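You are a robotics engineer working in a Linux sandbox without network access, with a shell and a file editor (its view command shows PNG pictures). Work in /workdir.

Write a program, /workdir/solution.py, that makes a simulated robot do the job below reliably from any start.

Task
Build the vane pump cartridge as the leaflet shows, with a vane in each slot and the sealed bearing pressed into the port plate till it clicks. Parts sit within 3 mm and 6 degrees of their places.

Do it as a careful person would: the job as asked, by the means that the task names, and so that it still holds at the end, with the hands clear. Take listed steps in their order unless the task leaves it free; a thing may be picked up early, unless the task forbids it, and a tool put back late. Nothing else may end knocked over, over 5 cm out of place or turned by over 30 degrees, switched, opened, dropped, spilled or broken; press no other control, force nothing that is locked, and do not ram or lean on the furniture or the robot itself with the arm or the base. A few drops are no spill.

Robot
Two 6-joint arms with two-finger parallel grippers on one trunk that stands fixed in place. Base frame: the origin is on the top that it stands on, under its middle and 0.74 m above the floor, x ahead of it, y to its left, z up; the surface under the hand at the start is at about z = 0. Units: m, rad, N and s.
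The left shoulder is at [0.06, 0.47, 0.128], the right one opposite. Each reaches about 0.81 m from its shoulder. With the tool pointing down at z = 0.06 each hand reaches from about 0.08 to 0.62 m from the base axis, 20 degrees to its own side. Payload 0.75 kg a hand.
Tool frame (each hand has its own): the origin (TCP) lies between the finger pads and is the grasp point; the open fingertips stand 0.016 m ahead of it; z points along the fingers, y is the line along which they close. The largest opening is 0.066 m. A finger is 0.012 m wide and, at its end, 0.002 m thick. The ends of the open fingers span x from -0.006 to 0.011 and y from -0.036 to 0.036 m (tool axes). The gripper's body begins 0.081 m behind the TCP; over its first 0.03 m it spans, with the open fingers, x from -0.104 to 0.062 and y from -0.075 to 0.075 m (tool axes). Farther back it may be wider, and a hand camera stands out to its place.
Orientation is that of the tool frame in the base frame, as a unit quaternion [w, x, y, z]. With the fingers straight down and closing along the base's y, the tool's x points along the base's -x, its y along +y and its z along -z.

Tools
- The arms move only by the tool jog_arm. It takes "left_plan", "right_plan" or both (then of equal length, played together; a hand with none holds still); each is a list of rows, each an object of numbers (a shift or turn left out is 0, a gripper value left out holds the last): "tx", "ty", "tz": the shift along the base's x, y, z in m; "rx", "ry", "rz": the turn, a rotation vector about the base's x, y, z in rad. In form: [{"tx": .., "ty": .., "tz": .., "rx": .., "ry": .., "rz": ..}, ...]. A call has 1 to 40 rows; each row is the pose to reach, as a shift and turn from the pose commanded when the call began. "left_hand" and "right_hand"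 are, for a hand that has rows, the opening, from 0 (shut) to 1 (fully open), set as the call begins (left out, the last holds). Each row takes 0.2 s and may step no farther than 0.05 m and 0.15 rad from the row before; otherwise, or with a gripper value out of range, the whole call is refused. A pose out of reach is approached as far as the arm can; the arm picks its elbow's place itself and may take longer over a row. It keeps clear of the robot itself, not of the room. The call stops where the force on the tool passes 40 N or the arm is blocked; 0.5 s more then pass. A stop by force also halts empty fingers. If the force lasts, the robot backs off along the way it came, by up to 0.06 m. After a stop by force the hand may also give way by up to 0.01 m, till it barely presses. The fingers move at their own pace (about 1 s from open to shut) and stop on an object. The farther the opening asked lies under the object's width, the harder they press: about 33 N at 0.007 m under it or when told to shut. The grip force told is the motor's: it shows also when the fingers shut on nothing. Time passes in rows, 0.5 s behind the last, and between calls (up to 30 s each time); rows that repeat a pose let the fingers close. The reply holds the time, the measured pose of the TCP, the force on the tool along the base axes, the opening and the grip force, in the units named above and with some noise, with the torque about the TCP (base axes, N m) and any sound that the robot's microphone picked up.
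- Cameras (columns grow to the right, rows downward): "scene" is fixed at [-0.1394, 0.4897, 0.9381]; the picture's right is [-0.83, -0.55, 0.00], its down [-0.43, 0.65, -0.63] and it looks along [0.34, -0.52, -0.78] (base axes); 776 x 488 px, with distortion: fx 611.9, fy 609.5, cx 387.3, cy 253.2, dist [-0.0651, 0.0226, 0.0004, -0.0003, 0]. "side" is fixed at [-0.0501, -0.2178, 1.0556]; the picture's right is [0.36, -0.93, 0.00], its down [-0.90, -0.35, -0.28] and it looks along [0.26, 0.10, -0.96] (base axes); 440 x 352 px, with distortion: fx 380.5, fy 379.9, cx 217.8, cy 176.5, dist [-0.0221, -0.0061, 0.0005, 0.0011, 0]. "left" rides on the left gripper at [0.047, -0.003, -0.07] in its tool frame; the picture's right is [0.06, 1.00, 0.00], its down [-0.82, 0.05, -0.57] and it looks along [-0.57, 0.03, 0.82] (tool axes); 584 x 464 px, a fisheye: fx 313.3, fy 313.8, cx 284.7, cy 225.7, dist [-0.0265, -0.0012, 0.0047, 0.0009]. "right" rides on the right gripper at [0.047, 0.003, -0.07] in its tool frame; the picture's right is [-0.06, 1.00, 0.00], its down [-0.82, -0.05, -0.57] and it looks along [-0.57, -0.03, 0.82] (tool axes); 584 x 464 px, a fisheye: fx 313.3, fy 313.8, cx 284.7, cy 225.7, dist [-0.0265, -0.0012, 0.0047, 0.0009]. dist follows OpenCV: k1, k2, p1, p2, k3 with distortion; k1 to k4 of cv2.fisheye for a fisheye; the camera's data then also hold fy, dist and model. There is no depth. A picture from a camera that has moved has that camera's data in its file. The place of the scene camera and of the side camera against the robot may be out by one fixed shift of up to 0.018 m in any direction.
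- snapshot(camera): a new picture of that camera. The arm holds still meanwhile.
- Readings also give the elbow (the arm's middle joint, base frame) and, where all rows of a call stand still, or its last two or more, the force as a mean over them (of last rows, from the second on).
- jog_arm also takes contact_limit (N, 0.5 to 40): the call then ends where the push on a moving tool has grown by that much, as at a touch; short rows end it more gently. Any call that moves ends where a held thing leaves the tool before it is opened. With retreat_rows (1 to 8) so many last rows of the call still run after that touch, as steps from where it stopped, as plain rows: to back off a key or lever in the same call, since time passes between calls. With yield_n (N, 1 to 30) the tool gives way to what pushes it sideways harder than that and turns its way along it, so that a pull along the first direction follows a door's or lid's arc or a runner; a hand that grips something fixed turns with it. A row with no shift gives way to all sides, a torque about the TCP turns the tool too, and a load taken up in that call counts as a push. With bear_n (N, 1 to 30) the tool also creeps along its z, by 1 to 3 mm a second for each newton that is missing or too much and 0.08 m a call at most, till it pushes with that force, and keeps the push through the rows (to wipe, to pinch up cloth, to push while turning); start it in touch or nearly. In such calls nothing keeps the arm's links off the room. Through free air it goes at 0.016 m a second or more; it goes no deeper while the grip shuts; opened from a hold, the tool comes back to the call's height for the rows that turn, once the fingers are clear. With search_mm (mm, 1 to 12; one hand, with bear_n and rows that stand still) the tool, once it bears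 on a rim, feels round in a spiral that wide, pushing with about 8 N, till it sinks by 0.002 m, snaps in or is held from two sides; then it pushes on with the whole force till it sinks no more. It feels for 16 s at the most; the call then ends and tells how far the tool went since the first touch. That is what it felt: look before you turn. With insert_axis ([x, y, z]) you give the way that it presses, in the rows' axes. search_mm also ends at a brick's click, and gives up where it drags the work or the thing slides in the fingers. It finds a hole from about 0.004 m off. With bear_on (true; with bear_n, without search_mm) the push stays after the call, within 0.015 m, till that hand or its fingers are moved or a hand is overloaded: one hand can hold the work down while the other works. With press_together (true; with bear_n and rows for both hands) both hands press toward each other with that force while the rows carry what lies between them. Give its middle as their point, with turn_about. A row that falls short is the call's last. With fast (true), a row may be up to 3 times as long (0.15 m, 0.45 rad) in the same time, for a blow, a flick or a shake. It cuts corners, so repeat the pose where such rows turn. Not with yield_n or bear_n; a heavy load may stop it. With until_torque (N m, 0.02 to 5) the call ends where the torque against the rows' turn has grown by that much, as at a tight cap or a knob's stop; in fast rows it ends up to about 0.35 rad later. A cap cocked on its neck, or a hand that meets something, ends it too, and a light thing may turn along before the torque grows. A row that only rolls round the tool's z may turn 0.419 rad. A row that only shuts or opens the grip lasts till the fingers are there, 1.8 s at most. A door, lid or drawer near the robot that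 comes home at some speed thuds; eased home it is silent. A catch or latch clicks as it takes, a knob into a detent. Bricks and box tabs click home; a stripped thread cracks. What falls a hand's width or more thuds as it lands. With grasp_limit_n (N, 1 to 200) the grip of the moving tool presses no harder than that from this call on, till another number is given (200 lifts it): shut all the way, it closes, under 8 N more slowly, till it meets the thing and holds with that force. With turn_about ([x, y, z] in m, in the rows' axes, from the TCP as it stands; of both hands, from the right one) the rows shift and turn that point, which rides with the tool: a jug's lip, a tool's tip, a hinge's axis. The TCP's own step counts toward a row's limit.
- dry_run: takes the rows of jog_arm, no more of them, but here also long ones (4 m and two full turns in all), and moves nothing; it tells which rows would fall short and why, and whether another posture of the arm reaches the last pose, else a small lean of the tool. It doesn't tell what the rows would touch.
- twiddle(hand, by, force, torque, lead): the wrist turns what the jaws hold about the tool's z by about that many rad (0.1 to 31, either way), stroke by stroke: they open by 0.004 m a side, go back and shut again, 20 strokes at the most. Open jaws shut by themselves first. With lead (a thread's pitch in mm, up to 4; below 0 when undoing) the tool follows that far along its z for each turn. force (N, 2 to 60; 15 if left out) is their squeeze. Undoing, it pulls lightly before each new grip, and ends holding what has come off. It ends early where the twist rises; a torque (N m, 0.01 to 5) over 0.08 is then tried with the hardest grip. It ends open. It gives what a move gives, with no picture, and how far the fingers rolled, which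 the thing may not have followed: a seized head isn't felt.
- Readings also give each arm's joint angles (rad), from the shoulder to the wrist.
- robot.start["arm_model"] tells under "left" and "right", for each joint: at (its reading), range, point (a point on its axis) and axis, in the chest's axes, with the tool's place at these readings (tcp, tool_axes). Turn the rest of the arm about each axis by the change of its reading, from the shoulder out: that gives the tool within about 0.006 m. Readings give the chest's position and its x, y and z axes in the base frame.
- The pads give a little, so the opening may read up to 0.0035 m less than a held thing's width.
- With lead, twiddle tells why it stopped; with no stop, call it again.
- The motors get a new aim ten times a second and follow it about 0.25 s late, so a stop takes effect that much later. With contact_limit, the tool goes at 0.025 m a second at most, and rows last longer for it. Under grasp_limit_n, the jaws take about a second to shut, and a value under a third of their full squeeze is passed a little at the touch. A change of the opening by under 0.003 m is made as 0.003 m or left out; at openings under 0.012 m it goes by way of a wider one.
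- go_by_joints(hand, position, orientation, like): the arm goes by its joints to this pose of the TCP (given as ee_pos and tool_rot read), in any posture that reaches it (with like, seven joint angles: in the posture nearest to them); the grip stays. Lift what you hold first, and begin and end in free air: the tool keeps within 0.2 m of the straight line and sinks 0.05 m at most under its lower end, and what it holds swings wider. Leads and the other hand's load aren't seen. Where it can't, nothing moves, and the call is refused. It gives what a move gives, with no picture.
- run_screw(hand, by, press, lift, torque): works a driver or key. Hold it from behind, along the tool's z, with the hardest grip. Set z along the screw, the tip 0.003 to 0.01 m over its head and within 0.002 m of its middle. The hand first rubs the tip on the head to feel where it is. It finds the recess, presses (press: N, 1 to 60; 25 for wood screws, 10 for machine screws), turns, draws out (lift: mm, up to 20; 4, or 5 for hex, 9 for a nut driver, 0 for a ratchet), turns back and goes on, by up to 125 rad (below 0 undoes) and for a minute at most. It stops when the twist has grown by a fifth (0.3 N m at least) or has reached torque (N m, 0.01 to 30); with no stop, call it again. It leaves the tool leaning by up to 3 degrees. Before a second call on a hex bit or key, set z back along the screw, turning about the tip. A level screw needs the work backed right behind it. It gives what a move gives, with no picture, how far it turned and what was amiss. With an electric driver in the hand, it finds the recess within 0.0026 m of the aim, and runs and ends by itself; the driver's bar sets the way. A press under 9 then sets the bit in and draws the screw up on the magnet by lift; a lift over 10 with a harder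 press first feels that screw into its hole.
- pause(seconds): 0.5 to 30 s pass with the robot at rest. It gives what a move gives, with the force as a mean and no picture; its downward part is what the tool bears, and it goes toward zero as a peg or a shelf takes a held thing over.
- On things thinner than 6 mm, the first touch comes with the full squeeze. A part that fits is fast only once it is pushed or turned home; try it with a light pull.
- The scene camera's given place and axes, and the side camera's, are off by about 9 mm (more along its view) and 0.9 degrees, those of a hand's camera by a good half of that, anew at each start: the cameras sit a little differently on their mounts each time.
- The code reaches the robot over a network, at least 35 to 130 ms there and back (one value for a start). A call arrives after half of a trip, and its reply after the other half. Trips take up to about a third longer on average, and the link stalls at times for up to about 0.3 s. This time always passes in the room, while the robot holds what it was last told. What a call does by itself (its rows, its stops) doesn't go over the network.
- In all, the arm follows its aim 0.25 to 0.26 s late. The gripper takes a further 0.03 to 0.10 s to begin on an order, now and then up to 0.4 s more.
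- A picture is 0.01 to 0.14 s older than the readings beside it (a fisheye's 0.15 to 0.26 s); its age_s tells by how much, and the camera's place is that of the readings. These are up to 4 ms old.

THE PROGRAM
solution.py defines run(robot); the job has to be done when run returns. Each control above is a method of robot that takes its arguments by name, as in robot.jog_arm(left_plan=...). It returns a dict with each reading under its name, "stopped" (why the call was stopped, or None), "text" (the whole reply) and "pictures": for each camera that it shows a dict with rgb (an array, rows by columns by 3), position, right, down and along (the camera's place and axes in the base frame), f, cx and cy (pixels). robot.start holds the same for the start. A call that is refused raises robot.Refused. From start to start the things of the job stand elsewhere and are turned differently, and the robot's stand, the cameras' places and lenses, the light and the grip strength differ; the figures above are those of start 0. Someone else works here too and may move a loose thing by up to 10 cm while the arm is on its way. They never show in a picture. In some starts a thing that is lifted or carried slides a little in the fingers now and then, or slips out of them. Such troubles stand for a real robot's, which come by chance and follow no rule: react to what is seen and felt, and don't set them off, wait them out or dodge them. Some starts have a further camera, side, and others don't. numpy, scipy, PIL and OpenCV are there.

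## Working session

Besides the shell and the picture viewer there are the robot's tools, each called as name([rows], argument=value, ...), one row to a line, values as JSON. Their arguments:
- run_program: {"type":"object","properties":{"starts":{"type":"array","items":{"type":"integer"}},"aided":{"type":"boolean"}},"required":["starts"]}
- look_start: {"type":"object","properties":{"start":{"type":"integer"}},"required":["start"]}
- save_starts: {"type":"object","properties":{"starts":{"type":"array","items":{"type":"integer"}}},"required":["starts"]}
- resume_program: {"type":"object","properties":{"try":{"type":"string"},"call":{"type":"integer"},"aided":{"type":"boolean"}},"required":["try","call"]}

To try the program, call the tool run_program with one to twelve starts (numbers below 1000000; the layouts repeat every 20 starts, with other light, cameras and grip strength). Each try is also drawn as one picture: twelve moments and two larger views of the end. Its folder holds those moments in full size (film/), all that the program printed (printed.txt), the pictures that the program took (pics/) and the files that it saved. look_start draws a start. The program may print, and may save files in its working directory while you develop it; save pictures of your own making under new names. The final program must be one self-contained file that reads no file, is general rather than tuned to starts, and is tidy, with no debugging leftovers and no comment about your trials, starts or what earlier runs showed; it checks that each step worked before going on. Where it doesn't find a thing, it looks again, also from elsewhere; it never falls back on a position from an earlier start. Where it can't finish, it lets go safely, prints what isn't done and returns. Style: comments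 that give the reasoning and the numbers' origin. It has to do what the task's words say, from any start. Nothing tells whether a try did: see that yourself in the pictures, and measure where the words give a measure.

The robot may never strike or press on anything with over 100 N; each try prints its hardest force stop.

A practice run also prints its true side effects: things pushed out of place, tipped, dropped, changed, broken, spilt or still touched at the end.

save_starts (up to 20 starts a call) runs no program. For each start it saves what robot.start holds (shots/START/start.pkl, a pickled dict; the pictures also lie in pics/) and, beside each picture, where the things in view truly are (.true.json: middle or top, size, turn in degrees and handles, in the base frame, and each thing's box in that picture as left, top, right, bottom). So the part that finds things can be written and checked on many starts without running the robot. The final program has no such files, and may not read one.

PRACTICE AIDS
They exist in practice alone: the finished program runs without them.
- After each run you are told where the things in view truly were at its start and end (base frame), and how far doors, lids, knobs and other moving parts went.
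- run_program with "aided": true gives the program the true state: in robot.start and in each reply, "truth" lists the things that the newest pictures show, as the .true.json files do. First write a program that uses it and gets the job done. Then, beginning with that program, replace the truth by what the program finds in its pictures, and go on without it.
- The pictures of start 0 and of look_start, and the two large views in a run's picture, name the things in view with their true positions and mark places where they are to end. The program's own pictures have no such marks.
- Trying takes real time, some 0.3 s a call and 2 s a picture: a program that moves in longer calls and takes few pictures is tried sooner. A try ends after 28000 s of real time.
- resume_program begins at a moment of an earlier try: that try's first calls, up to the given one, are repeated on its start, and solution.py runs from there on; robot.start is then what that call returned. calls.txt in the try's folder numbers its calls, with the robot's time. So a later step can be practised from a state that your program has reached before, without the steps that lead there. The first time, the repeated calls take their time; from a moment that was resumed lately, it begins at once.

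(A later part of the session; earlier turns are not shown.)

```bash
cd /workdir/dev; cat p1_geom.py p2_vision.py
```

```text
"""Builds the vane pump cartridge: cam ring, rotor, six vanes, port plate, bearing.

The fits have a few tenths of a millimetre of play, while the arms' readings are off by
millimetres and degrees.  So everything is measured with the hand cameras, by fitting
edge models of the parts to the pictures, and each part is steered relative to its seat.
"""
import cv2
import numpy as np
from scipy.optimize import least_squares
from scipy.spatial.transform import Rotation

MM = 1e-3
DEG = np.pi / 180
UNITS = np.repeat([MM, DEG], 3)        # of a shift and a turn
UP = np.array([0.0, 0.0, 1.0])


# --------------------------------------------------------------------------------------
# Rigid motions, as 4 x 4 matrices in metres
# --------------------------------------------------------------------------------------

def pose(turn=None, place=None):
    T = np.eye(4)
    if turn is not None:
        T[:3, :3] = turn
    if place is not None:
        T[:3, 3] = place
    return T


def inverse(T):
    return pose(T[:3, :3].T, -T[:3, :3].T @ T[:3, 3])


def apply(T, points):
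    return np.asarray(points) @ T[:3, :3].T + T[:3, 3]


def rot(vector):
    return cv2.Rodrigues(np.array(vector, float))[0]


def rotvec(T):
    return Rotation.from_matrix(T[:3, :3]).as_rotvec()


def shift(x=0.0, y=0.0, z=0.0):
    return pose(None, [x, y, z])


def spin(angle):
    return pose(rot([0, 0, angle]))


def pitch(angle):
    return pose(rot([0, angle, 0]))


def twist(x):
    """The pose with shift x[:3] and rotation vector x[3:]."""
    return pose(rot(x[3:6]), x[:3])


def untwist(T):
    return np.r_[T[:3, 3], rotvec(T)]


def yaw_of(T):
    return np.arctan2(T[1, 0], T[0, 0])


def tilt_of(T):
    return np.arccos(np.clip(T[2, 2], -1, 1))


def wrap(angle, period=2 * np.pi):
    return (angle + period / 2) % period - period / 2


def norm(v):
    return float(np.linalg.norm(v))


def rigid(T):
    """T without the skew that rounding leaves, which would grow as poses are chained."""
    u, _, vt = np.linalg.svd(T[:3, :3])
    return pose(u @ vt, T[:3, 3])


def blend(A, B, t):
    """The pose a fraction t of the way from A to B."""
    return pose(rot(t * rotvec(B @ inverse(A))) @ A[:3, :3], A[:3, 3] + t * (B[:3, 3] - A[:3, 3]))


# --------------------------------------------------------------------------------------
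# Edge models.  Sizes are in mm, as measured from close pictures of the parts from many
# sides.  A part's frame has its origin in the middle of its underside, z up.
# --------------------------------------------------------------------------------------

def arc(radius, z, n, at=(0, 0), span=(0, 360), radius_y=None):
    """n points and their tangents along a level circle or ellipse."""
    ry = radius if radius_y is None else radius_y
    a = (span[0] + (span[1] - span[0]) * (np.arange(n) + 0.5) / n) * DEG
    tangent = np.c_[-radius * np.sin(a), ry * np.cos(a), np.zeros(n)]
    return np.c_[at[0] + radius * np.cos(a), at[1] + ry * np.sin(a), np.full(n, z),
                 tangent / np.linalg.norm(tangent, axis=1)[:, None]]


def line(a, b, n):
    a, b = np.array(a, float), np.array(b, float)
    t = (np.arange(n)[:, None] + 0.5) / n
    return np.c_[a + t * (b - a), np.tile((b - a) / norm(b - a), (n, 1))]


def rectangle(a, b, z, na, nb, corner=0.0):
    return np.vstack([line((corner - a, s * b, z), (a - corner, s * b, z), na) for s in (1, -1)]
                     + [line((s * a, corner - b, z), (s * a, b - corner, z), nb) for s in (1, -1)])


def moved(edges, T):
    return np.c_[apply(T, edges[:, :3] * MM) / MM, edges[:, 3:] @ T[:3, :3].T]


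def repeated(edges, times):
    """The edges, repeated evenly round the z axis."""
    return np.vstack([moved(edges, spin(2 * np.pi * k / times)) for k in range(times)])


def ports(z):
    """The two kidney-shaped oil ports that both brass plates have."""
    ends = [line((22.3 * np.cos(a), 22.3 * np.sin(a), z), (28.9 * np.cos(a), 28.9 * np.sin(a), z), 3)
            for a in (-65.8 * DEG, -34.1 * DEG)]
    return repeated(np.vstack([arc(r, z, 6, span=(-65.8, -34.1)) for r in (22.3, 28.9)] + ends), 2)


def bore(angle):
    """The radius of the cam ring's oval bore, at that angle from the line of its holes."""
    return 1 / np.hypot(np.cos(angle) / 29.05, np.sin(angle) / 32.8)


def in_cylinder(P, radius, z0, z1, x=0.0):
    return ((P[..., 0] - x) ** 2 + P[..., 1] ** 2 < radius ** 2) & (P[..., 2] > z0) & (P[..., 2] < z1)


def in_box(P, a, b, z0, z1):
    return (abs(P[..., 0]) < a) & (abs(P[..., 1]) < b) & (P[..., 2] > z0) & (P[..., 2] < z1)


class Model:
    """What can be seen of a thing.

    top: level edges seen from anywhere above, for searching.  more: further edges.
    posts: upright cylinders (radius, z0, z1, x, points), whose outline depends on the view.
    solid: tells which points are inside; a little undersize, so that no edge hides itself.
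    period: the turn about z after which the thing looks the same (0: any).
    disc: whether it is round, seen from above.  rests: other ways in which it can lie.
    """

    def __init__(self, top, more=(), posts=(), solid=None, period=0.0, disc=False, rests=()):
        self.top = np.vstack(top)
        self.edges = np.vstack([self.top, *more])
        self.posts, self.solid, self.period = posts, solid, period
        self.disc, self.rests = disc, [np.eye(4), *rests]
        self.low, self.high = self.edges[:, :3].min(0), self.edges[:, :3].max(0)
        self.middle = (self.low + self.high) / 2 * MM
        # Points all over the thing (m), to keep the hand away from.
        self.cloud = np.vstack([self.edges] + [arc(r, z, 10, at=(x, 0)) for r, z0, z1, x, _ in posts
                                               for z in np.linspace(z0, z1 + 2, 9)])[:, :3] * MM

    def covers(self, P):
        """Whether points (mm) lie over or under the thing."""
        if self.disc:
            return np.hypot(P[..., 0], P[..., 1]) < self.high[0]
        return ((P[..., :2] > self.low[:2]) & (P[..., :2] < self.high[:2])).all(-1)

    def outline(self, eye):
        parts = [self.edges]
        for radius, z0, z1, x, n in self.posts:
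            towards = np.arctan2(eye[1], eye[0] - x)
            aside = np.arccos(radius / max(np.hypot(eye[1], eye[0] - x), radius))
            for a in (towards - aside, towards + aside):
                foot = (x + radius * np.cos(a), radius * np.sin(a))
                parts.append(line((*foot, z0), (*foot, z1), n))
        return np.vstack(parts)


class Group:
    """Things that stand on one another, as one model in the frame of the first."""

    def __init__(self, things):
        self.members = [(t.model, inverse(things[0].T) @ t.T) for t in things]
        self.middle = things[0].model.middle

    def outline(self, eye):
        return np.vstack([moved(model.outline(apply(inverse(T), eye * MM) / MM), T) for model, T in self.members])

    def solid(self, P):
        return np.any([model.solid(apply(inverse(T), P * MM) / MM) for model, T in self.members], 0)


DECK = 46.0          # the face of the fixture's brass plate, over the bench
PIN_X, PIN_TOP = 35.5, 83.0
RING_H = 24.0
STUB, ROTOR_FACE, SHAFT_TOP = 14.0, 38.0, 72.0
PLATE_H, BOSS_TOP, SEAT_FLOOR = 6.0, 19.0, 14.0
BEARING_H = 10.0
VANE_L, VANE_T, VANE_H = 13.8, 4.7, 24.0
RACK_FLOOR, RACK_PITCH = 4.0, 32.0


def fixture_solid(P):
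    return (in_cylinder(P, 41.6, 0, DECK - 0.6) | in_cylinder(P, 43.6, 0, 35) | in_cylinder(P, 50.1, 0, 21.5)
            | in_box(P, 69.5, 69.5, 0, 9.7) | in_cylinder(abs(P), 2.7, 0, PIN_TOP - 2, PIN_X)
            | in_cylinder(abs(P) - [58.7, 58.7, 0], 6, 0, 17))


def ring_solid(P):
    return in_cylinder(P, 41.5, 0.3, RING_H - 0.4) & ((P[..., 0] / 29.4) ** 2 + (P[..., 1] / 33.2) ** 2 > 1)


def rotor_solid(P):
    return in_cylinder(P, 26.3, STUB + 0.3, ROTOR_FACE - 0.3) | in_cylinder(P, 5.6, 0.5, SHAFT_TOP - 1)


def plate_solid(P):
    return (in_cylinder(P, 41.6, 0.3, PLATE_H - 0.3)
            | in_cylinder(P, 17.3, 1, BOSS_TOP - 0.4) & ~in_cylinder(P, 15.4, SEAT_FLOOR - 0.4, BOSS_TOP + 1))


FIXTURE = Model(
    top=[arc(42, DECK - 0.3, 110), arc(6.4, DECK - 1, 16), ports(DECK), rectangle(69.9, 69.9, 10.05, 36, 36, 3),
         repeated(arc(8.45, 10.45, 12, at=(58.75, 58.75)), 4)],
    more=[arc(50.6, 21.9, 70), arc(42, 38.15, 60), rectangle(70, 70, -0.5, 30, 30, 3)],
    posts=[(3, DECK + 1, PIN_TOP - 3, s * PIN_X, 14) for s in (1, -1)],
    solid=fixture_solid, period=np.pi)
RING = Model(
    top=[arc(42, RING_H, 110), arc(29.05, RING_H, 90, radius_y=32.8), repeated(arc(3.55, RING_H, 14, at=(PIN_X, 0)), 2)],
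    posts=[(42, 2, RING_H - 2, 0, 8)], solid=ring_solid, period=np.pi, disc=True)
ROTOR = Model(
    top=[repeated(np.vstack([arc(27, ROTOR_FACE, 10, span=(8, 52)), line((12.5, -2, ROTOR_FACE), (12.5, 2, ROTOR_FACE), 2)]
                            + [line((13.5, y, ROTOR_FACE), (25.8, y, ROTOR_FACE), 7) for y in (3.05, -3.05)]), 6)],
    more=[repeated(np.vstack([arc(27, STUB + 1, 6, span=(8, 52))]
                             + [line((26.8, y, STUB + 2), (26.8, y, ROTOR_FACE - 1), 6) for y in (2.65, -2.65)]), 6)],
    posts=[(27, STUB + 2, ROTOR_FACE - 1, 0, 8), (5.9, ROTOR_FACE + 1, SHAFT_TOP - 2, 0, 18)],
    solid=rotor_solid, period=np.pi / 3, disc=True,
    rests=[shift(z=2.8 * MM) @ pitch(33 * DEG)])           # tipped off its stub, onto its rim
PLATE = Model(
    top=[arc(42, PLATE_H, 110), repeated(arc(3.35, PLATE_H, 14, at=(PIN_X - 0.3, 0)), 2), ports(PLATE_H),
         arc(18, BOSS_TOP - 0.7, 44), arc(15.2, BOSS_TOP, 30), arc(6.6, SEAT_FLOOR - 0.3, 16)],
    more=[arc(42, 0.7, 70)], solid=plate_solid, period=np.pi, disc=True)
BEARING = Model(
    top=[arc(14, BEARING_H - 1, 36), arc(11.9, BEARING_H, 44), arc(8.5, BEARING_H, 36), arc(6.15, BEARING_H, 24)],
    more=[arc(14, 0.3, 30)], posts=[(14, 1, BEARING_H - 1, 0, 5)],
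    solid=lambda P: in_cylinder(P, 13.6, 0.3, BEARING_H - 1.1) | in_cylinder(P, 12, 0.3, BEARING_H - 0.3), disc=True)
RACK = Model(
    top=[rectangle(99.7, 19.9, 12, 80, 16)], more=[rectangle(99.7, 19.9, 0, 40, 8)],
    solid=lambda P: in_box(P, 99.3, 19.5, 0.3, 11.7), period=np.pi)
BLOCK = Model(
    top=[rectangle(35, 35, 16, 24, 24), arc(6.5, 16, 16)], more=[rectangle(35, 35, 0, 16, 16)],
    solid=lambda P: in_box(P, 34.6, 34.6, 0.3, 15.7), period=np.pi / 2)
# A vane is black, so only its outline shows; its edges are chamfered by 1 mm.
VANE = Model(
    top=[line((1 - VANE_L / 2, y * VANE_T / 2, VANE_H - 1), (VANE_L / 2 - 1, y * VANE_T / 2, VANE_H - 1), 9) for y in (1, -1)],
    more=[line((x * (VANE_L / 2 - 1), y * VANE_T / 2, 1), (x * (VANE_L / 2 - 1), y * VANE_T / 2, VANE_H - 1), 16)
          for x in (1, -1) for y in (1, -1)]
    + [line((x * (VANE_L / 2 - 0.4), -1.4, z), (x * (VANE_L / 2 - 0.4), 1.4, z), 7) for x in (1, -1) for z in (0.4, VANE_H - 0.4)],
    solid=lambda P: in_box(P, VANE_L / 2 - 1.1, VANE_T / 2 - 0.05, 1.1, VANE_H - 1.1), period=np.pi)
# The leaflet's frame is in the middle of its lower edge, x pointing to its back.
LEAFLET_SLOPE = np.array([186.0, 0, 265.0])
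LEAFLET = Model(top=[line(t * LEAFLET_SLOPE - [0, 210, 0], t * LEAFLET_SLOPE + [0, 210, 0], 30) for t in np.linspace(0, 1, 20)])
# The robot's own mast: its foot, its joint and its pole, which leans back.
MAST = Model(top=[arc(54, z, 30) for z in (10, 25, 40)] + [arc(42, z, 24) for z in (55, 70, 85, 100)]
             + [arc(25, z, 16, at=(0.2 * (100 - z), 0)) for z in range(115, 400, 15)], disc=True)


def finger_model(width):
    """The outlines of the two fingers in the tool's frame, at that opening (mm)."""
    edges = []
    for s in (1, -1):
        h = 1.023 * width / 2           # touching the deck shows the readings to be that much small
        edges += [line((-3.0, s * (h + 0.15), 14), (-24.9, s * (h + 6.26), -46.4), 40),
                  line((8.2, s * (h + 3.25), 14), (14.15, s * (h + 16.14), -15.7), 30),
                  line((-1, s * (h - 0.12), 16), (6, s * (h - 0.12), 16), 8)]
    return Model(top=edges)


# --------------------------------------------------------------------------------------
# Pictures, and fitting the models to them
# --------------------------------------------------------------------------------------

class View:
    """A picture with its lens and its colour gradients.

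    T is the camera's pose in the base frame; free marks the pixels that no finger covers.
    """

    def __init__(self, picture):
        self.rgb = picture["rgb"]
        self.h, self.w = self.rgb.shape[:2]
        self.f = np.array([picture["f"], picture.get("fy", picture["f"])])
        self.c = np.array([picture["cx"], picture["cy"]])
        self.k = np.r_[picture.get("dist", ()), np.zeros(5)]
        self.fisheye = picture.get("model") == "fisheye"
        self.T = rigid(pose(np.c_[picture["right"], picture["down"], picture["along"]], picture["position"]))
        self.free = np.ones((self.h, self.w), bool)
        # Steel and bench are about equally bright, so two colour differences join the brightness.
        r, g, b = np.moveaxis(self.rgb.astype(np.float32), 2, 0)
        self.channels = cv2.GaussianBlur(np.dstack([(r + g + b) / 3, 1.2 * (g - r), 0.8 * (b - (r + g) / 2)]), (0, 0), 0.8)
        self.gx, self.gy = gradients(self.channels)
        self._field = self._plan = None

    def project(self, P):
        """Pixels of points given in the camera's frame."""
        k = self.k
        if self.fisheye:
            r = np.hypot(P[..., 0], P[..., 1]) + 1e-12
            t = np.arctan2(r, P[..., 2])
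            bent = t * (1 + t ** 2 * (k[0] + t ** 2 * (k[1] + t ** 2 * (k[2] + t ** 2 * k[3]))))
            return P[..., :2] * (bent / r)[..., None] * self.f + self.c
        xy = P[..., :2] / np.maximum(P[..., 2:], 1e-3)
        r2 = np.minimum((xy ** 2).sum(-1, keepdims=True), 2.0)
        return xy * (1 + r2 * (k[0] + r2 * k[1])) * self.f + self.c

    def ray(self, uv):
        """The direction of a pixel; the lens's few per cent of distortion do not matter here."""
        xy = (np.asarray(uv) - self.c) / self.f
        d = norm(xy) + 1e-12
        t = d if self.fisheye else np.arctan(d)
        return np.r_[xy / d * np.sin(t), np.cos(t)]

    def sees(self, uv):
        i = np.round(uv).astype(int)
        inside = (i[..., 0] > 4) & (i[..., 0] < self.w - 5) & (i[..., 1] > 4) & (i[..., 1] < self.h - 5)
        return inside & self.free[i[..., 1].clip(0, self.h - 1), i[..., 0].clip(0, self.w - 1)]

    def colours(self, T, points):
        """The colours at those of a thing's points (mm) that are in view."""
        uv = self.project(apply(inverse(self.T) @ T, np.asarray(points)[:, :3] * MM))
        i = np.round(uv[self.sees(uv)]).astype(int)
        return self.rgb[i[:, 1], i[:, 0]].astype(float)

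    def field(self):
        if self._field is None:
            self._field = cv2.GaussianBlur(edge_field(self.gx, self.gy, self.free), (0, 0), 1.5)
        return self._field

    def stand_at(self, T):
        self.T, self._plan = T, None

    def plan(self):
        if self._plan is None:
            self._plan = Plan(self)
        return self._plan

    def nearest_edges(self, uv, normal, reach):
        """Along each normal, the best edge within reach (px): its offset and a weight up to 1."""
        steps = np.arange(-reach - 1, reach + 1.01, 0.5)
        at = (uv[:, None] + steps[None, :, None] * normal[:, None]).astype(np.float32)
        gx, gy = (cv2.remap(g, at[..., 0], at[..., 1], cv2.INTER_CUBIC) for g in (self.gx, self.gy))
        nx, ny = normal[:, 0, None, None], normal[:, 1, None, None]
        across = np.linalg.norm(gx * nx + gy * ny, axis=2)
        strength = np.maximum(across - np.linalg.norm(gy * nx - gx * ny, axis=2), 0)
        strength[:, 1:-1] *= (across[:, 1:-1] >= across[:, :-2]) & (across[:, 1:-1] > across[:, 2:])
        strength[:, [0, -1]] = 0
        # Grain gives gradients of 1 to 2 grey levels a pixel, a part's edge 4 and more.
        j = (strength / (strength + 4) * np.exp(-(steps / reach) ** 2)).argmax(1).clip(1, len(steps) - 2)
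        i = np.arange(len(uv))
        before, peak, after = across[i, j - 1], across[i, j], across[i, j + 1]
        between = np.clip(0.5 * (before - after) / np.minimum(before - 2 * peak + after, -1e-6), -1, 1)
        return steps[j] + 0.5 * between, strength[i, j] ** 2 / (strength[i, j] ** 2 + 9)


def gradients(image):
    return cv2.Scharr(image, cv2.CV_32F, 1, 0) / 32, cv2.Scharr(image, cv2.CV_32F, 0, 1) / 32


def edge_field(gx, gy, valid):
    """Cosine and sine of twice the edge's direction, fading out for faint edges."""
    xx, yy, xy = (gx * gx).sum(2), (gy * gy).sum(2), (gx * gy).sum(2)
    return np.dstack([xx - yy, 2 * xy]) * (valid / (xx + yy + 12)).astype(np.float32)[..., None]


def visible_edges(view, model, T, others=()):
    """The model's edge points (m) that the view shows, with their pixels and normals there.

    others: (model, pose) of further things that may stand in the way.
    """
    seen = inverse(view.T) @ T
    eye = inverse(seen)[:3, 3] / MM
    edges = model.outline(eye)
    uv = view.project(apply(seen, edges[:, :3] * MM))
    keep = view.sees(uv)
    edges, uv = edges[keep], uv[keep]
    sight = eye - edges[:, :3]
    sight /= np.linalg.norm(sight, axis=1)[:, None]
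    trail = edges[:, None, :3] + sight[:, None] * np.arange(1.5, 90, 2.0)[None, :, None]
    keep = np.ones(len(edges), bool)
    for other, where in [(model, T), *others]:
        if other.solid:
            keep &= ~other.solid(apply(inverse(where) @ T, trail * MM) / MM).any(1)
    edges, uv = edges[keep], uv[keep]
    along = view.project(apply(seen, (edges[:, :3] + 0.1 * edges[:, 3:]) * MM)) - uv
    along /= np.linalg.norm(along, axis=1)[:, None] + 1e-12
    return edges[:, :3] * MM, uv, np.c_[along[:, 1], -along[:, 0]]


class Fit:
    """A pose measured in a view.  score: the share of the visible edge points that lie on an
    edge of the picture; count: their number; information: the pose's inverse covariance."""

    def __init__(self, view, T, score=0.0, count=0, information=None):
        self.view, self.seen = view, inverse(view.T) @ T
        self.score, self.count, self.information = score, count, information

    @property
    def T(self):
        return self.view.T @ self.seen


def fit(view, model, T, spread, others=(), reach=6, prior=None):
    """Moves the model from T till its edges lie on the picture's.

    spread: how far (3 shifts in mm, 3 turns in degrees; the model's axes) it may lie from
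    prior, or else from T.  The search narrows from reach pixels to 1.5.
    """
    prior = T if prior is None else prior
    pull = np.diag(1 / (np.asarray(spread) * np.repeat([MM, DEG], 3)) ** 2)
    to_camera = inverse(view.T)
    for r in [r for r in (14, 10, 8, 6, 4, 3, 2) if r <= reach] + [1.5, 1.5]:
        P, uv, normal = visible_edges(view, model, T, others)
        if len(P) < 12:
            return Fit(view, T)
        offset, weight = view.nearest_edges(uv, normal, r)
        target = (uv * normal).sum(1) + offset
        for _ in range(3):
            nudged = np.array([apply(to_camera @ T @ N, P) for N in NUDGES])
            errors = (view.project(nudged) * normal).sum(2) - target
            error, slope = errors[0], (errors[1:] - errors[0]).T / 1e-5
            w = weight / (1 + (error / (0.35 * r)) ** 2)
            # Neighbouring points err alike, so each counts as good to a pixel only, or worse
            # while the search is still wide.
            information = slope.T @ (slope * w[:, None]) / (r / 1.5)
            drift = untwist(inverse(prior) @ T)
            T = T @ twist(-np.linalg.solve(information + pull, slope.T @ (w * error) / (r / 1.5) + pull @ drift))
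    return Fit(view, T, float((weight * (abs(error) < 1.2)).mean()), len(P), information)


NUDGES = [np.eye(4)] + [twist(1e-5 * e) for e in np.eye(6)]


def slide(view, model, T, reach, others=()):
    """Slides the model's outline over the picture by up to reach pixels, to where it fits best."""
    _, uv, normal = visible_edges(view, model, T, others)
    if len(uv) < 12:
        return Fit(view, T)
    low = np.floor(uv.min(0)).astype(int)
    cell = np.round(uv).astype(int) - low
    stencil = np.zeros((cell[:, 1].max() + 1, cell[:, 0].max() + 1, 2), np.float32)
    np.add.at(stencil, (cell[:, 1], cell[:, 0]), np.c_[normal[:, 0] ** 2 - normal[:, 1] ** 2, 2 * normal.prod(1)])
    field = cv2.copyMakeBorder(view.field(), reach, reach, reach, reach, cv2.BORDER_CONSTANT)
    window = field[low[1]:low[1] + stencil.shape[0] + 2 * reach, low[0]:low[0] + stencil.shape[1] + 2 * reach]
    _, best, _, at = cv2.minMaxLoc(cv2.matchTemplate(window, stencil, cv2.TM_CCORR))
    middle = uv.mean(0)
    swing = pose(rot(np.cross(view.ray(middle), view.ray(middle + at - reach))))
    moved = apply(view.T @ swing @ inverse(view.T) @ T, model.middle) - apply(T, model.middle)
    return Fit(view, pose(None, moved) @ T, best / len(uv), len(uv))


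def fit_best(view, model, guesses, spread, reach, others=(), keep=3):
    """Slides each guess into place, fits the most promising ones and returns the best fit."""
    slid = sorted(((slide(view, model, T, reach, others), T) for T in guesses), key=lambda s: -s[0].score)
    fits = [fit(view, model, s.T, spread, others, prior=T) for s, T in slid[:keep]]
    return max(fits, key=lambda f: f.score)


def turned(T, period, step):
    """T at turns about its z, step degrees apart, over one period."""
    return [T @ spin(a) for a in np.arange(0, max(period, 1e-6) - 1e-9, step * DEG)]


class Plan:
    """A picture redrawn as a plan of the bench at any height, to search for things on."""
    CELL = 1.5 * MM

    def __init__(self, view):
        # Farther off than the camera is high, things are too foreshortened to search for.
        eye = view.T[:3, 3]
        middle, half = eye[:2] + 0.5 * eye[2] * view.T[:2, 2], eye[2]
        self.x, self.y = np.meshgrid(*(np.arange(c - half, c + half, self.CELL, dtype=np.float32) for c in middle))
        self.view, self.levels = view, {}

    def level(self, z):
        if z not in self.levels:
            view = self.view
            P = apply(inverse(view.T), np.dstack([self.x, self.y, np.full_like(self.x, z * MM)]))
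            uv = view.project(P).astype(np.float32)
            valid = cv2.erode((view.sees(uv) & (P[..., 2] > 0)).astype(np.uint8), np.ones((3, 3), np.uint8))
            image = cv2.GaussianBlur(cv2.remap(view.channels, uv[..., 0], uv[..., 1], cv2.INTER_LINEAR), (0, 0), 0.6)
            self.levels[z] = cv2.GaussianBlur(edge_field(*gradients(image), valid), (0, 0), 0.9)
        return self.levels[z]

    def match(self, edges):
        """How well level edges (mm) fit when centred on each cell."""
        half = int(np.hypot(edges[:, 0], edges[:, 1]).max() * MM / self.CELL) + 2
        heights = np.round(edges[:, 2] / 6) * 6
        score = np.zeros(self.x.shape, np.float32)
        for height in np.unique(heights):
            some = edges[heights == height]
            cell = np.round(some[:, :2] * MM / self.CELL).astype(int) + half
            stencil = np.zeros((2 * half + 1, 2 * half + 1, 2), np.float32)
            np.add.at(stencil, (cell[:, 1], cell[:, 0]), np.c_[some[:, 4] ** 2 - some[:, 3] ** 2, -2 * some[:, 3] * some[:, 4]])
            field = cv2.copyMakeBorder(self.level(height), *[half] * 4, cv2.BORDER_CONSTANT)
            score += cv2.matchTemplate(field, stencil, cv2.TM_CCORR)
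        return score / len(edges)

    def search(self, model, rest, count, taken=()):
        """The count likeliest (score, pose) of the model lying on the bench as in pose rest,
        outside the places taken by other things, each (model, pose)."""
        edges = repeated(model.top, 17) if model.disc else model.top
        upright = tilt_of(rest) < DEG
        if model.disc:
            yaws = [0.0] if upright else np.arange(0, 360, 30) * DEG
        else:
            yaws = np.arange(0, np.pi, 3 * MM / norm(model.top[:, :2].max(0) * MM) * 2)
        best = np.full(self.x.shape, -1.0, np.float32)
        best_yaw = np.zeros_like(best)
        for yaw in yaws:
            score = self.match(moved(edges, spin(yaw) @ rest))
            best_yaw[score > best] = yaw
            best = np.maximum(best, score)
        for other, T in taken:
            P = apply(inverse(T), np.dstack([self.x, self.y, np.zeros_like(self.x)])) / MM
            best[other.covers(P)] = -1
        found = []
        for _ in range(count):
            i, j = np.unravel_index(best.argmax(), best.shape)
            found.append((best[i, j], shift(self.x[i, j], self.y[i, j]) @ spin(best_yaw[i, j]) @ rest))
            cv2.circle(best, (int(j), int(i)), 16, -1.0, -1)
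        return found
```

```bash
cd /workdir/dev; cat p3_arm.py p4_survey.py
```

```text
# --------------------------------------------------------------------------------------
# The arms
# --------------------------------------------------------------------------------------

# Link sizes and joint ranges as robot.start["arm_model"] gives them.
UPPER_ARM, ELBOW_OFFSET, FOREARM, HAND = 0.3, 0.05955, 0.3, 0.1998
FULL_REACH = np.hypot(UPPER_ARM, ELBOW_OFFSET) + FOREARM
JOINT_LOW = np.array([-3.054, -1.815, 0.035, -3.054, -1.833, -3.054])
JOINT_HIGH = np.array([3.054, 1.222, 3.107, 3.054, 2.199, 3.054])
# A joint's reading falls short of its command by the sag under the arm's weight and by half
# its friction band; both measured by coming to one pose from either side (degrees, a joint;
# SAG and BAND_GROWTH per N m).
SAG = np.array([0, 0.155, 0.19, 0, 0, 0]) * DEG
BAND = np.array([0.19, 0.21, 0.21, 0.16, 0.08, 0.32]) * DEG
BAND_GROWTH = np.array([0, 0.063, 0.063, 0, 0, 0]) * DEG
MAX_OPENING = 66.0
TIP = np.array([2.6, 0, 16]) * MM                 # the middle of the fingers' ends, in the tool's frame
DOWN = pose(np.diag([-1.0, 1.0, -1.0]))           # fingers down, the camera looking along +x


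class Setback(Exception):
    """A step went wrong in a way that starting it afresh may mend."""


def turn_y(a):
    c, s = np.cos(a), np.sin(a)
    return np.array([[c, 0, s], [0, 1, 0], [-s, 0, c]])


def turn_z(a):
    c, s = np.cos(a), np.sin(a)
    return np.array([[c, -s, 0], [s, c, 0], [0, 0, 1]])


def off_the_mast(T, distance=0.2):
    """T moved out to that distance from the mast; at 0.2 m the hand can turn freely."""
    return shift(*(T[:2, 3] * max(min(distance, 0.2) / norm(T[:2, 3]) - 1, 0))) @ T


class Arm:
    """One arm with its gripper and camera.  Poses are true ones, as far as calibrated."""

    def __init__(self, robot, side):
        self.robot, self.side = robot, side
        self.sense = 1 if side == "right" else -1          # the left arm's upright axes are mirrored
        self.shoulder = np.array([0.06, -0.47 * self.sense, 0.128])
        self.reply = robot.start
        self.aim = self.read_pose()                        # the pose last commanded
        self.errors = np.zeros(16)                         # see joint_errors and tool_at
        self.mount = inverse(self.aim) @ View(robot.start["pictures"][side]).T
        self.heard = ""
        self.wanted = self.q                               # the joint readings last asked for
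        self.heading = np.zeros(6)                         # the way each joint last turned, -1 to 1
        self.lead, self.landings = np.zeros(6), 0          # what landing here has shown the command to lack

    # ---- kinematics

    def links(self, q):
        """Joint places, joint axes and the tool's pose at joint angles q."""
        base = turn_z(self.sense * q[0])
        fore = base @ turn_y(q[1] + q[2])
        rolled = fore @ turn_z(self.sense * q[3])
        hand = rolled @ turn_y(q[4])
        elbow = self.shoulder + base @ turn_y(q[1]) @ [ELBOW_OFFSET, 0, UPPER_ARM]
        wrist = elbow + FOREARM * fore[:, 2]
        axes = [self.sense * UP, base[:, 1], base[:, 1], self.sense * fore[:, 2], rolled[:, 1], self.sense * hand[:, 2]]
        return (np.array([self.shoulder, self.shoulder, elbow, wrist, wrist, wrist]), np.array(axes),
                pose(hand @ turn_z(self.sense * q[5]), wrist + HAND * hand[:, 2]))

    def forward(self, q):
        return self.links(q)[2]

    def stretch(self, T):
        return norm(T[:3, 3] - HAND * T[:3, 2] - self.shoulder)

    def backward(self, T):
        """The joint angles for a tool pose, elbow up; out of reach, those that come nearest."""
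        wrist = T[:3, 3] - HAND * T[:3, 2] - self.shoulder
        upper, d = FULL_REACH - FOREARM, min(norm(wrist), FULL_REACH - 0.002)
        bend = np.arccos((d * d - upper ** 2 - FOREARM ** 2) / (2 * upper * FOREARM))
        kink = np.arctan2(ELBOW_OFFSET, UPPER_ARM)
        lift = (np.arctan2(np.hypot(*wrist[:2]), wrist[2]) - kink
                - np.arctan2(FOREARM * np.sin(bend), upper + FOREARM * np.cos(bend)))
        swing = np.arctan2(wrist[1], wrist[0])
        R = (turn_z(swing) @ turn_y(lift + bend + kink)).T @ T[:3, :3]
        return np.array([self.sense * swing, lift, bend + kink, self.sense * np.arctan2(R[1, 2], R[0, 2]),
                         np.arccos(np.clip(R[2, 2], -1, 1)), self.sense * np.arctan2(R[2, 1], -R[2, 0])])

    def weight_torques(self, q):
        """Guessed at 0.8 kg a link; the factors fitted to these torques make up for the guess."""
        places, axes, tool = self.links(q)
        middles = [(places[1] + places[2]) / 2, (places[2] + places[3]) / 2, (places[3] + tool[:3, 3]) / 2]
        torques = np.zeros(6)
        for j, first in ((1, 0), (2, 1), (3, 2), (4, 2)):
            lever = sum(middles[first:]) - (3 - first) * places[j]
            torques[j] = 0.8 * 9.81 * (lever[0] * axes[j, 1] - lever[1] * axes[j, 0])
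        return torques

    def joint_errors(self, q, errors):
        """True minus read joint angles: an offset each, and four joints' give under the weight."""
        return errors[:6] + np.r_[0, errors[6:10], 0] * self.weight_torques(q)

    def tool_at(self, q, errors=None):
        errors = self.errors if errors is None else errors
        return self.forward(q + self.joint_errors(q, errors)) @ twist(errors[10:])

    def joints_for(self, T):
        """The readings at which the tool is truly at T."""
        q = self.backward(T @ inverse(twist(self.errors[10:])))
        return q - self.joint_errors(q - self.joint_errors(q, self.errors), self.errors)

    def reaches(self, T):
        """Whether T is in reach, with room for corrections and away from a straight wrist."""
        if self.stretch(T) > FULL_REACH - 0.008:
            return False
        q = self.joints_for(T)
        return bool(np.all(q > JOINT_LOW + 0.1) and np.all(q < JOINT_HIGH - 0.1) and q[4] > 0.35 and q[2] > 0.5)

    def pulled_in(self, T):
        """T, or if it is out of reach the nearest pose at its height that is not."""
        wrist = T[:3, 3] - HAND * T[:3, 2] - self.shoulder
        keep = np.sqrt(max((FULL_REACH - 0.014) ** 2 - wrist[2] ** 2, 0.01)) / norm(wrist[:2])
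        return shift(*(min(keep - 1, 0) * wrist[:2])) @ T

    # ---- readings

    def read_pose(self):
        w, x, y, z = self.reply[self.side + "_tool_rot"]
        return pose(Rotation.from_quat([x, y, z, w]).as_matrix(), self.reply[self.side + "_ee_pos"])

    @property
    def q(self):
        return self.backward(self.read_pose())

    @property
    def tool(self):
        return self.tool_at(self.q)

    @property
    def opening(self):
        return self.reply[self.side + "_grip_width"] / MM

    # ---- moving

    def take_command(self):
        """Commands the present pose outright, as rows only count from the last command."""
        self.aim = self.read_pose()
        try:
            self.reply = self.robot.go_by_joints(
                hand=self.side, position=self.reply[self.side + "_ee_pos"],
                orientation=self.reply[self.side + "_tool_rot"], like=self.reply[self.side + "_joint angles"])
        except self.robot.Refused:
            pass                        # the command is then the pose that was reached, to some millimetres
        self.wanted = self.q

    def call(self, aims, **options):
        """One jog_arm through the given commanded poses; tells why, if it ended early."""
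        rows = [dict(zip(("tx", "ty", "tz", "rx", "ry", "rz"),
                         map(float, np.r_[T[:3, 3] - self.aim[:3, 3], rotvec(T @ inverse(self.aim))]))) for T in aims]
        self.reply = self.robot.jog_arm(**{self.side + "_plan": rows}, **options)
        self.aim = aims[-1]
        self.heard += str(self.reply.get("heard", ""))
        stopped = self.reply["stopped"] or next((key for key in self.reply if "out of reach" in key), None)
        if stopped:
            self.take_command()
        return stopped

    def command_for(self, q):
        """The pose to command so that the joints come to read q."""
        self.heading = np.clip(self.heading + (q - self.wanted) / (0.15 * DEG), -1, 1)
        self.wanted = q
        torques = self.weight_torques(q)
        return self.forward(q - SAG * torques + (BAND + BAND_GROWTH * abs(torques)) * self.heading + self.lead)

    def follow(self, path, hold=1):
        """Goes through the joint readings in path, one a row."""
        aims = [self.aim]
        for q in path:
            a, b = aims[-1], self.command_for(q)
            n = int(max(norm(b[:3, 3] - a[:3, 3]) / 0.048, norm(rotvec(b @ inverse(a))) / 0.145)) + 1
            aims += [blend(a, b, (k + 1) / n) for k in range(n)]
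        aims = aims[1:] + aims[-1:] * hold
        while aims:
            # A row's turn is counted from the call's start and has to stay under half a turn.
            n = next((k for k, T in enumerate(aims[:40]) if norm(rotvec(T @ inverse(self.aim))) > 2.9), 40)
            stopped = self.call(aims[:n])
            if stopped:
                raise Setback(stopped)
            aims = aims[n:]

    @property
    def target(self):
        return self.tool_at(self.wanted)

    def swing(self, a, b, step):
        """Joint readings from pose a to b, starting and ending gently, clear of the mast.  The
        hand turns about the upright, so what it holds stays level, and that way round in which
        the last joint has room."""
        qa, qb = self.joints_for(a), self.joints_for(b)
        yaws = [np.arctan2(-T[0, 1], T[1, 1]) for T in (a, b)]
        turn = self.sense * ((qb - qa)[0] - (qb - qa)[5])
        turn += wrap(yaws[1] - yaws[0] - turn)
        leans = [spin(-yaw) @ T for yaw, T in zip(yaws, (a, b))]
        n = int(1.5 * max(norm(b[:3, 3] - a[:3, 3]) / step, abs(qb - qa).max() / min(0.16, 6 * step))) + 1
        path = []
        for t in np.arange(1, n) / n:
            t = t * t * (3 - 2 * t)
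            T = spin(yaws[0] + t * turn) @ blend(*leans, t)
            T[:3, 3] = a[:3, 3] + t * (b[:3, 3] - a[:3, 3])
            q = self.joints_for(self.pulled_in(off_the_mast(T, min(norm(a[:2, 3]), norm(b[:2, 3])))))
            even = qa[5] + t * (qb[5] - qa[5])
            path.append(np.r_[q[:5], np.clip(even + wrap(q[5] - even), -2.98, 2.98)])
        return path + [qb]

    def move(self, *goals, step=0.04, hold=2):
        """Goes through the goals at up to step metres a row."""
        poses = [self.target, *goals]
        self.lead, self.landings = np.zeros(6), 0
        self.follow([q for a, b in zip(poses, poses[1:]) if norm(untwist(inverse(a) @ b)) > 1e-4
                     for q in self.swing(a, b, step)] or [self.wanted], hold)

    def travel(self, goal, height, step=0.04):
        """Goes to goal with the fingertips at that height or more on the way."""
        ends = [shift(z=max(height - apply(T, TIP)[2], 0)) @ T for T in (self.target, goal)]
        ends = [T if self.reaches(T) else self.pulled_in(T) for T in ends]
        self.move(ends[0], off_the_mast(ends[0]), off_the_mast(ends[1]), ends[1], goal, step=step)

    def straight(self, a, b):
        """Joint readings from a to b in even rows of about 4 mm: the arm follows these
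        smoothly, while it ignores much shorter ones or jumps at them."""
        n = max(round(norm(b[:3, 3] - a[:3, 3]) / 0.004), 1)
        return [self.joints_for(blend(a, b, (k + 1) / n)) for k in range(n)]

    def glide(self, dz, hold=1):
        """Goes straight up by dz (mm), or down."""
        self.follow(self.straight(self.target, shift(z=dz * MM) @ self.target), hold)

    def lag(self):
        """How far (mm) the hand is above where it is wanted."""
        return (self.tool - self.target)[2, 3] / MM

    def sink(self, depth, give=8):
        """Goes down by depth (mm), or till it is held up by give (mm).  The arm pushes with
        about 2 N for each millimetre that it is held up."""
        free = self.lag()
        while depth > 1 and self.lag() - free < give:
            step = min(depth if depth < 11 else 8, give + 3 - max(self.lag() - free, 0))
            depth -= step
            self.glide(-step)
            log('  sink %.1f lag %.1f' % (step, self.lag() - free), (self.tool - self.target)[:2, 3] / MM, self.reply[self.side + '_force'])

    def feel(self):
        """Feels round for the hole that the held part has just missed, and follows it down."""
        self.call([self.aim] * 2, bear_n=5, search_mm=4, insert_axis=[0, 0, -1])

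    def rise(self, height):
        """Takes the push off, and goes up by height (mm) from where the hand is."""
        goal = shift(z=(height + max(self.lag(), 0)) * MM) @ self.target
        try:
            self.follow(self.straight(self.target, goal), hold=0)
        except Setback:             # coming off a thing that was pressed counts as losing it
            self.follow(self.straight(self.target, goal), hold=0)

    def land(self, T, rise):
        """Comes down on T from rise (mm) above it.

        Friction makes small corrections hit or miss, but the same approach ends about 0.5 mm
        from the same place.  So each correction is a new landing, the joints that rest on the way
        down coming from one side each time.
        """
        top, here = shift(z=rise * MM) @ T, self.target
        up = shift(z=max(top[2, 3] - here[2, 3], 0)) @ here
        q = self.joints_for(top)
        hook = [q - t * np.array([1.0, 0, 0, 0.6, 0, 1.5]) * DEG for t in (1, 1, 0.5, 0, 0)]
        path = self.swing(here, up, 0.015) if up[2, 3] > here[2, 3] else []
        if norm(untwist(inverse(up) @ top) / UNITS) > 6:
            path += self.swing(up, top, 0.02)
        self.follow(path + hook + self.straight(top, T), hold=2)
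        # The lead is the mean of what the landings lacked; more than 1.5 degrees is no matter
        # of load or friction, but of something in the way.
        self.landings += 1
        self.lead = np.clip(self.lead + (self.wanted - self.q) / (self.landings + 0.2), -1.5 * DEG, 1.5 * DEG)

    def grip(self, opening, rows=6):
        """Sets the opening (mm), the arm holding still."""
        self.call([self.aim] * rows, **{self.side + "_hand": float(np.clip(opening / MAX_OPENING, 0, 1))})

    # ---- looking

    def facing(self, point, yaw, lean, distance):
        """The tool pose that has the point at that distance, in the picture's clear middle
        (21 degrees from the tool's axis)."""
        R = (spin(yaw) @ pitch(lean) @ DOWN)[:3, :3]
        return pose(R, point - R @ (distance * np.array([-np.sin(21 * DEG), 0, np.cos(21 * DEG)]) + self.mount[:3, 3]))

    def look(self):
        """A picture from the hand's camera, with the fingers masked."""
        view = View(self.robot.snapshot(camera=self.side)["pictures"][self.side])
        view.q, view.opening = self.q, self.opening
        view.arm, view.T = self, self.tool @ self.mount
        view.free = self.unhidden(view)
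        return view

    def unhidden(self, view):
        """False on the fingers, and outside the lens's circle."""
        hidden = np.zeros((view.h, view.w), np.uint8)
        for s in (1, -1):
            corners = (np.array(FINGER) + [0, 1.023 * view.opening / 2, 0]) * [1, s, 1] * MM
            for hull in (corners[:8], corners[4:]):
                between = np.concatenate([hull[:, None] * t + hull[None] * (1 - t) for t in (0.2, 0.5, 1)]).reshape(-1, 3)
                uv = view.project(apply(inverse(self.mount), between))
                cv2.fillConvexPoly(hidden, cv2.convexHull(np.round(uv).astype(np.int32)), 1)
        v, u = np.ogrid[:view.h, :view.w]
        hidden[np.hypot(u - view.c[0], v - view.c[1]) > 322] = 1
        return cv2.dilate(hidden, cv2.getStructuringElement(cv2.MORPH_ELLIPSE, (7, 7))) == 0

    def find_mount(self):
        """Measures where the camera sits from the open fingers' outlines.  The given place is
        off by up to about 12 mm, the given direction by half a degree."""
        view = View(self.robot.snapshot(camera=self.side)["pictures"][self.side])
        view.T = self.mount
        fingers = finger_model(self.opening)
        guesses = [pose(None, d * MM * self.mount[:3, 2]) for d in range(-16, 17, 4)]
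        found = fit_best(view, fingers, guesses, (6, 6, 6, 0.3, 0.3, 0.3), 45)
        if found.score > 0.6:
            self.mount = inverse(found.T) @ self.mount
        return found.score > 0.6


# A finger's corners (mm; x, y from its inner face at the tip, z): at the tip, at the foot of
# the knuckle, and at its root.
FINGER = [(-2.4, 0, 16), (7.7, 0, 16), (7.7, 2.2, 16), (-2.4, 2.2, 16),
          (-14, 3, -17), (14.3, 3, -17), (14.3, 16.7, -17), (-14, 16.7, -17),
          (22, 3, -30), (24, 29, -26), (-34, 8, -70), (15, 4, -70), (15, 30, -70), (-34, 30, -70)]



# --------------------------------------------------------------------------------------
# Finding the things, and calibrating the arms on them
# --------------------------------------------------------------------------------------

# How far the entries of Arm.errors are expected to lie from zero: joint offsets, the give of
# four joints (per N m), and the tool's own place.
ERROR_SPREAD = np.r_[np.full(6, 2 * DEG), np.array([0.3, 0.3, 1, 1]) * DEG, np.full(3, 3 * MM), np.full(3, 0.5 * DEG)]


def guesses_round(model, T):
    """T and its turns about the model's axis that a search on the plan can't tell from it."""
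    if model.disc:
        return turned(T, model.period, 7.5)
    return [T, T @ spin(np.pi / 2)] if model is FIXTURE else [T]


def agreed(views, model, T, others, slack):
    """Fits a guess in the nearest views that show much of it; the best fit comes first."""
    fits = []
    for view in sorted(views, key=lambda v: norm(v.T[:3, 3] - T[:3, 3])):
        P, _, _ = visible_edges(view, model, T, others)
        if len(P) > 0.4 * len(model.edges) and norm(view.T[:3, 3] - T[:3, 3]) < 0.55 and len(fits) < 4:
            fits.append(fit_roughly(view, model, [T] if fits else guesses_round(model, T), others, slack))
            T = fits[0].T
    return sorted(fits, key=lambda f: -f.score)


def fit_roughly(view, model, guesses, others, slack):
    """slack: 1 where the arm is calibrated (good to 8 mm and 2 degrees), 3 before that."""
    spread = slack * np.array([8, 8, 6, 2, 2, 3])
    found = fit_best(view, model, guesses, spread, round(5000 * slack * MM / norm(view.T[:3, 3] - guesses[0][:3, 3])), others)
    return fit(view, model, found.T, spread, others, reach=10) if slack > 1 else found


def search(views, model, others=(), slack=1):
    """The fits of the likeliest place of a thing, best first; none if it isn't in the views.

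    A place's merit is the sum of its scores over what chance gives, so a look-alike that
    fits from one side only loses.
    """
    best, best_fits = 0.2, []
    for rest in model.rests:
        candidates = sorted((c for view in views for c in view.plan().search(model, rest, 2, others)), key=lambda c: -c[0])
        tried = []
        for _, T in candidates:
            if len(tried) < 3 and all(norm(T[:3, 3] - t[:3, 3]) > 0.02 for t in tried):
                tried.append(T)
                fits = agreed(views, model, T, others, slack)
                merit = sum(f.score - 0.4 for f in fits)
                log('   ', '%.2f merit %.2f' % (_, merit), T[:3, 3] / MM, ['%.2f' % f.score for f in fits])
                if merit > best:
                    best, best_fits = merit, fits
    return best_fits


def find_leaflet(views):
    """The leaflet's pose to about 12 mm: where it is brighter inside its outline than outside."""
    up = LEAFLET_SLOPE / norm(LEAFLET_SLOPE)
    rim = [(t * LEAFLET_SLOPE + [0, y, 0], up * (1 - 2 * t)) for t in (0, 1) for y in np.linspace(-190, 190, 6)]
    rim += [(t * LEAFLET_SLOPE + [0, 210 * s, 0], np.array([0, -s, 0])) for t in (0.1, 0.35, 0.6, 0.85) for s in (1, -1)]
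    pairs = np.array([[point + s * 12 * inward for point, inward in rim] for s in (1, -1)]) * MM
    spots = np.stack(np.meshgrid(np.arange(0.35, 0.75, 0.012), np.arange(-0.5, 0.5, 0.012), 0), -1).reshape(-1, 3)
    yaws = np.arange(-30, 31, 3) * DEG
    score = np.zeros((len(yaws), len(spots)))
    for view in views:
        paper = cv2.morphologyEx(view.channels[..., 0], cv2.MORPH_CLOSE, np.ones((7, 7)))      # without the print
        for k, yaw in enumerate(yaws):
            P = apply(inverse(view.T), apply(spin(yaw), pairs)[:, :, None] + spots).astype(np.float32)
            uv = view.project(P).astype(np.float32)
            inner, outer = (cv2.remap(paper, at[..., 0], at[..., 1], cv2.INTER_NEAREST) + 1 for at in uv)
            score[k] += (np.clip(inner / outer - 1, -0.25, 0.25) * view.sees(uv).all(0)).sum(0)
    k, j = np.unravel_index(score.argmax(), score.shape)
    log('leaflet', score.max(), spots[j], yaws[k] / DEG)
    return pose(None, spots[j]) @ spin(yaws[k])


def calibrate(arms, sightings):
    """Fits both arms' errors so that each thing stands flat on the bench, in one place for
    all views.  sightings: for each model, its fits."""
    terms = []
    for k, (model, fits) in enumerate(sightings.items()):
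        for f in fits:
            R, p = f.seen[:3, :3], f.seen[:3, 3]
            apart = yaw_of(fits[0].T) - yaw_of(f.T)
            seen = f.seen @ spin(apart - wrap(apart, model.period))
            carry = np.block([[R, np.cross(p, R.T).T], [np.zeros((3, 3)), R]])
            # On top of the fit's own scatter: play in the joints, and 0.4 % of the distance.
            scatter = carry @ np.linalg.inv(f.information) @ carry.T + np.diag((UNITS * np.repeat([0.3, 0.12], 3)) ** 2)
            scatter[:3, :3] += np.outer(p, p) * 0.004 ** 2
            terms.append((k, f.view, seen, np.linalg.inv(np.linalg.cholesky(scatter))))
    views = {view for _, view, _, _ in terms}
    first = np.array([[*fits[0].T[:2, 3], yaw_of(fits[0].T)] for fits in sightings.values()])

    def unpack(x):
        return dict(zip(arms, x[:32].reshape(2, 16) * ERROR_SPREAD)), first + x[32:].reshape(-1, 3) * 0.01

    def misfit(x):
        errors, places = unpack(x)
        cameras = {view: view.arm.tool_at(view.q, errors[view.arm]) @ view.arm.mount for view in views}
        things = [inverse(shift(*p[:2]) @ spin(p[2])) for p in places]
        return np.concatenate([x[:32]] + [W @ untwist(seen @ things[k] @ cameras[view]) for k, view, seen, W in terms])

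    start = np.r_[np.concatenate([arm.errors / ERROR_SPREAD for arm in arms]), np.zeros(first.size)]
    solved = least_squares(misfit, start, loss="soft_l1", f_scale=2.0, max_nfev=15)
    errors, places = unpack(solved.x)
    log('calibrated', len(terms), 'rms %.2f' % np.sqrt(np.mean(solved.fun[32:] ** 2)), 'prior %.1f' % (solved.fun[:32] ** 2).sum())
    for arm in arms:
        arm.errors = errors[arm]
    return {model: shift(*p[:2]) @ spin(p[2]) for model, p in zip(sightings, places)}
```

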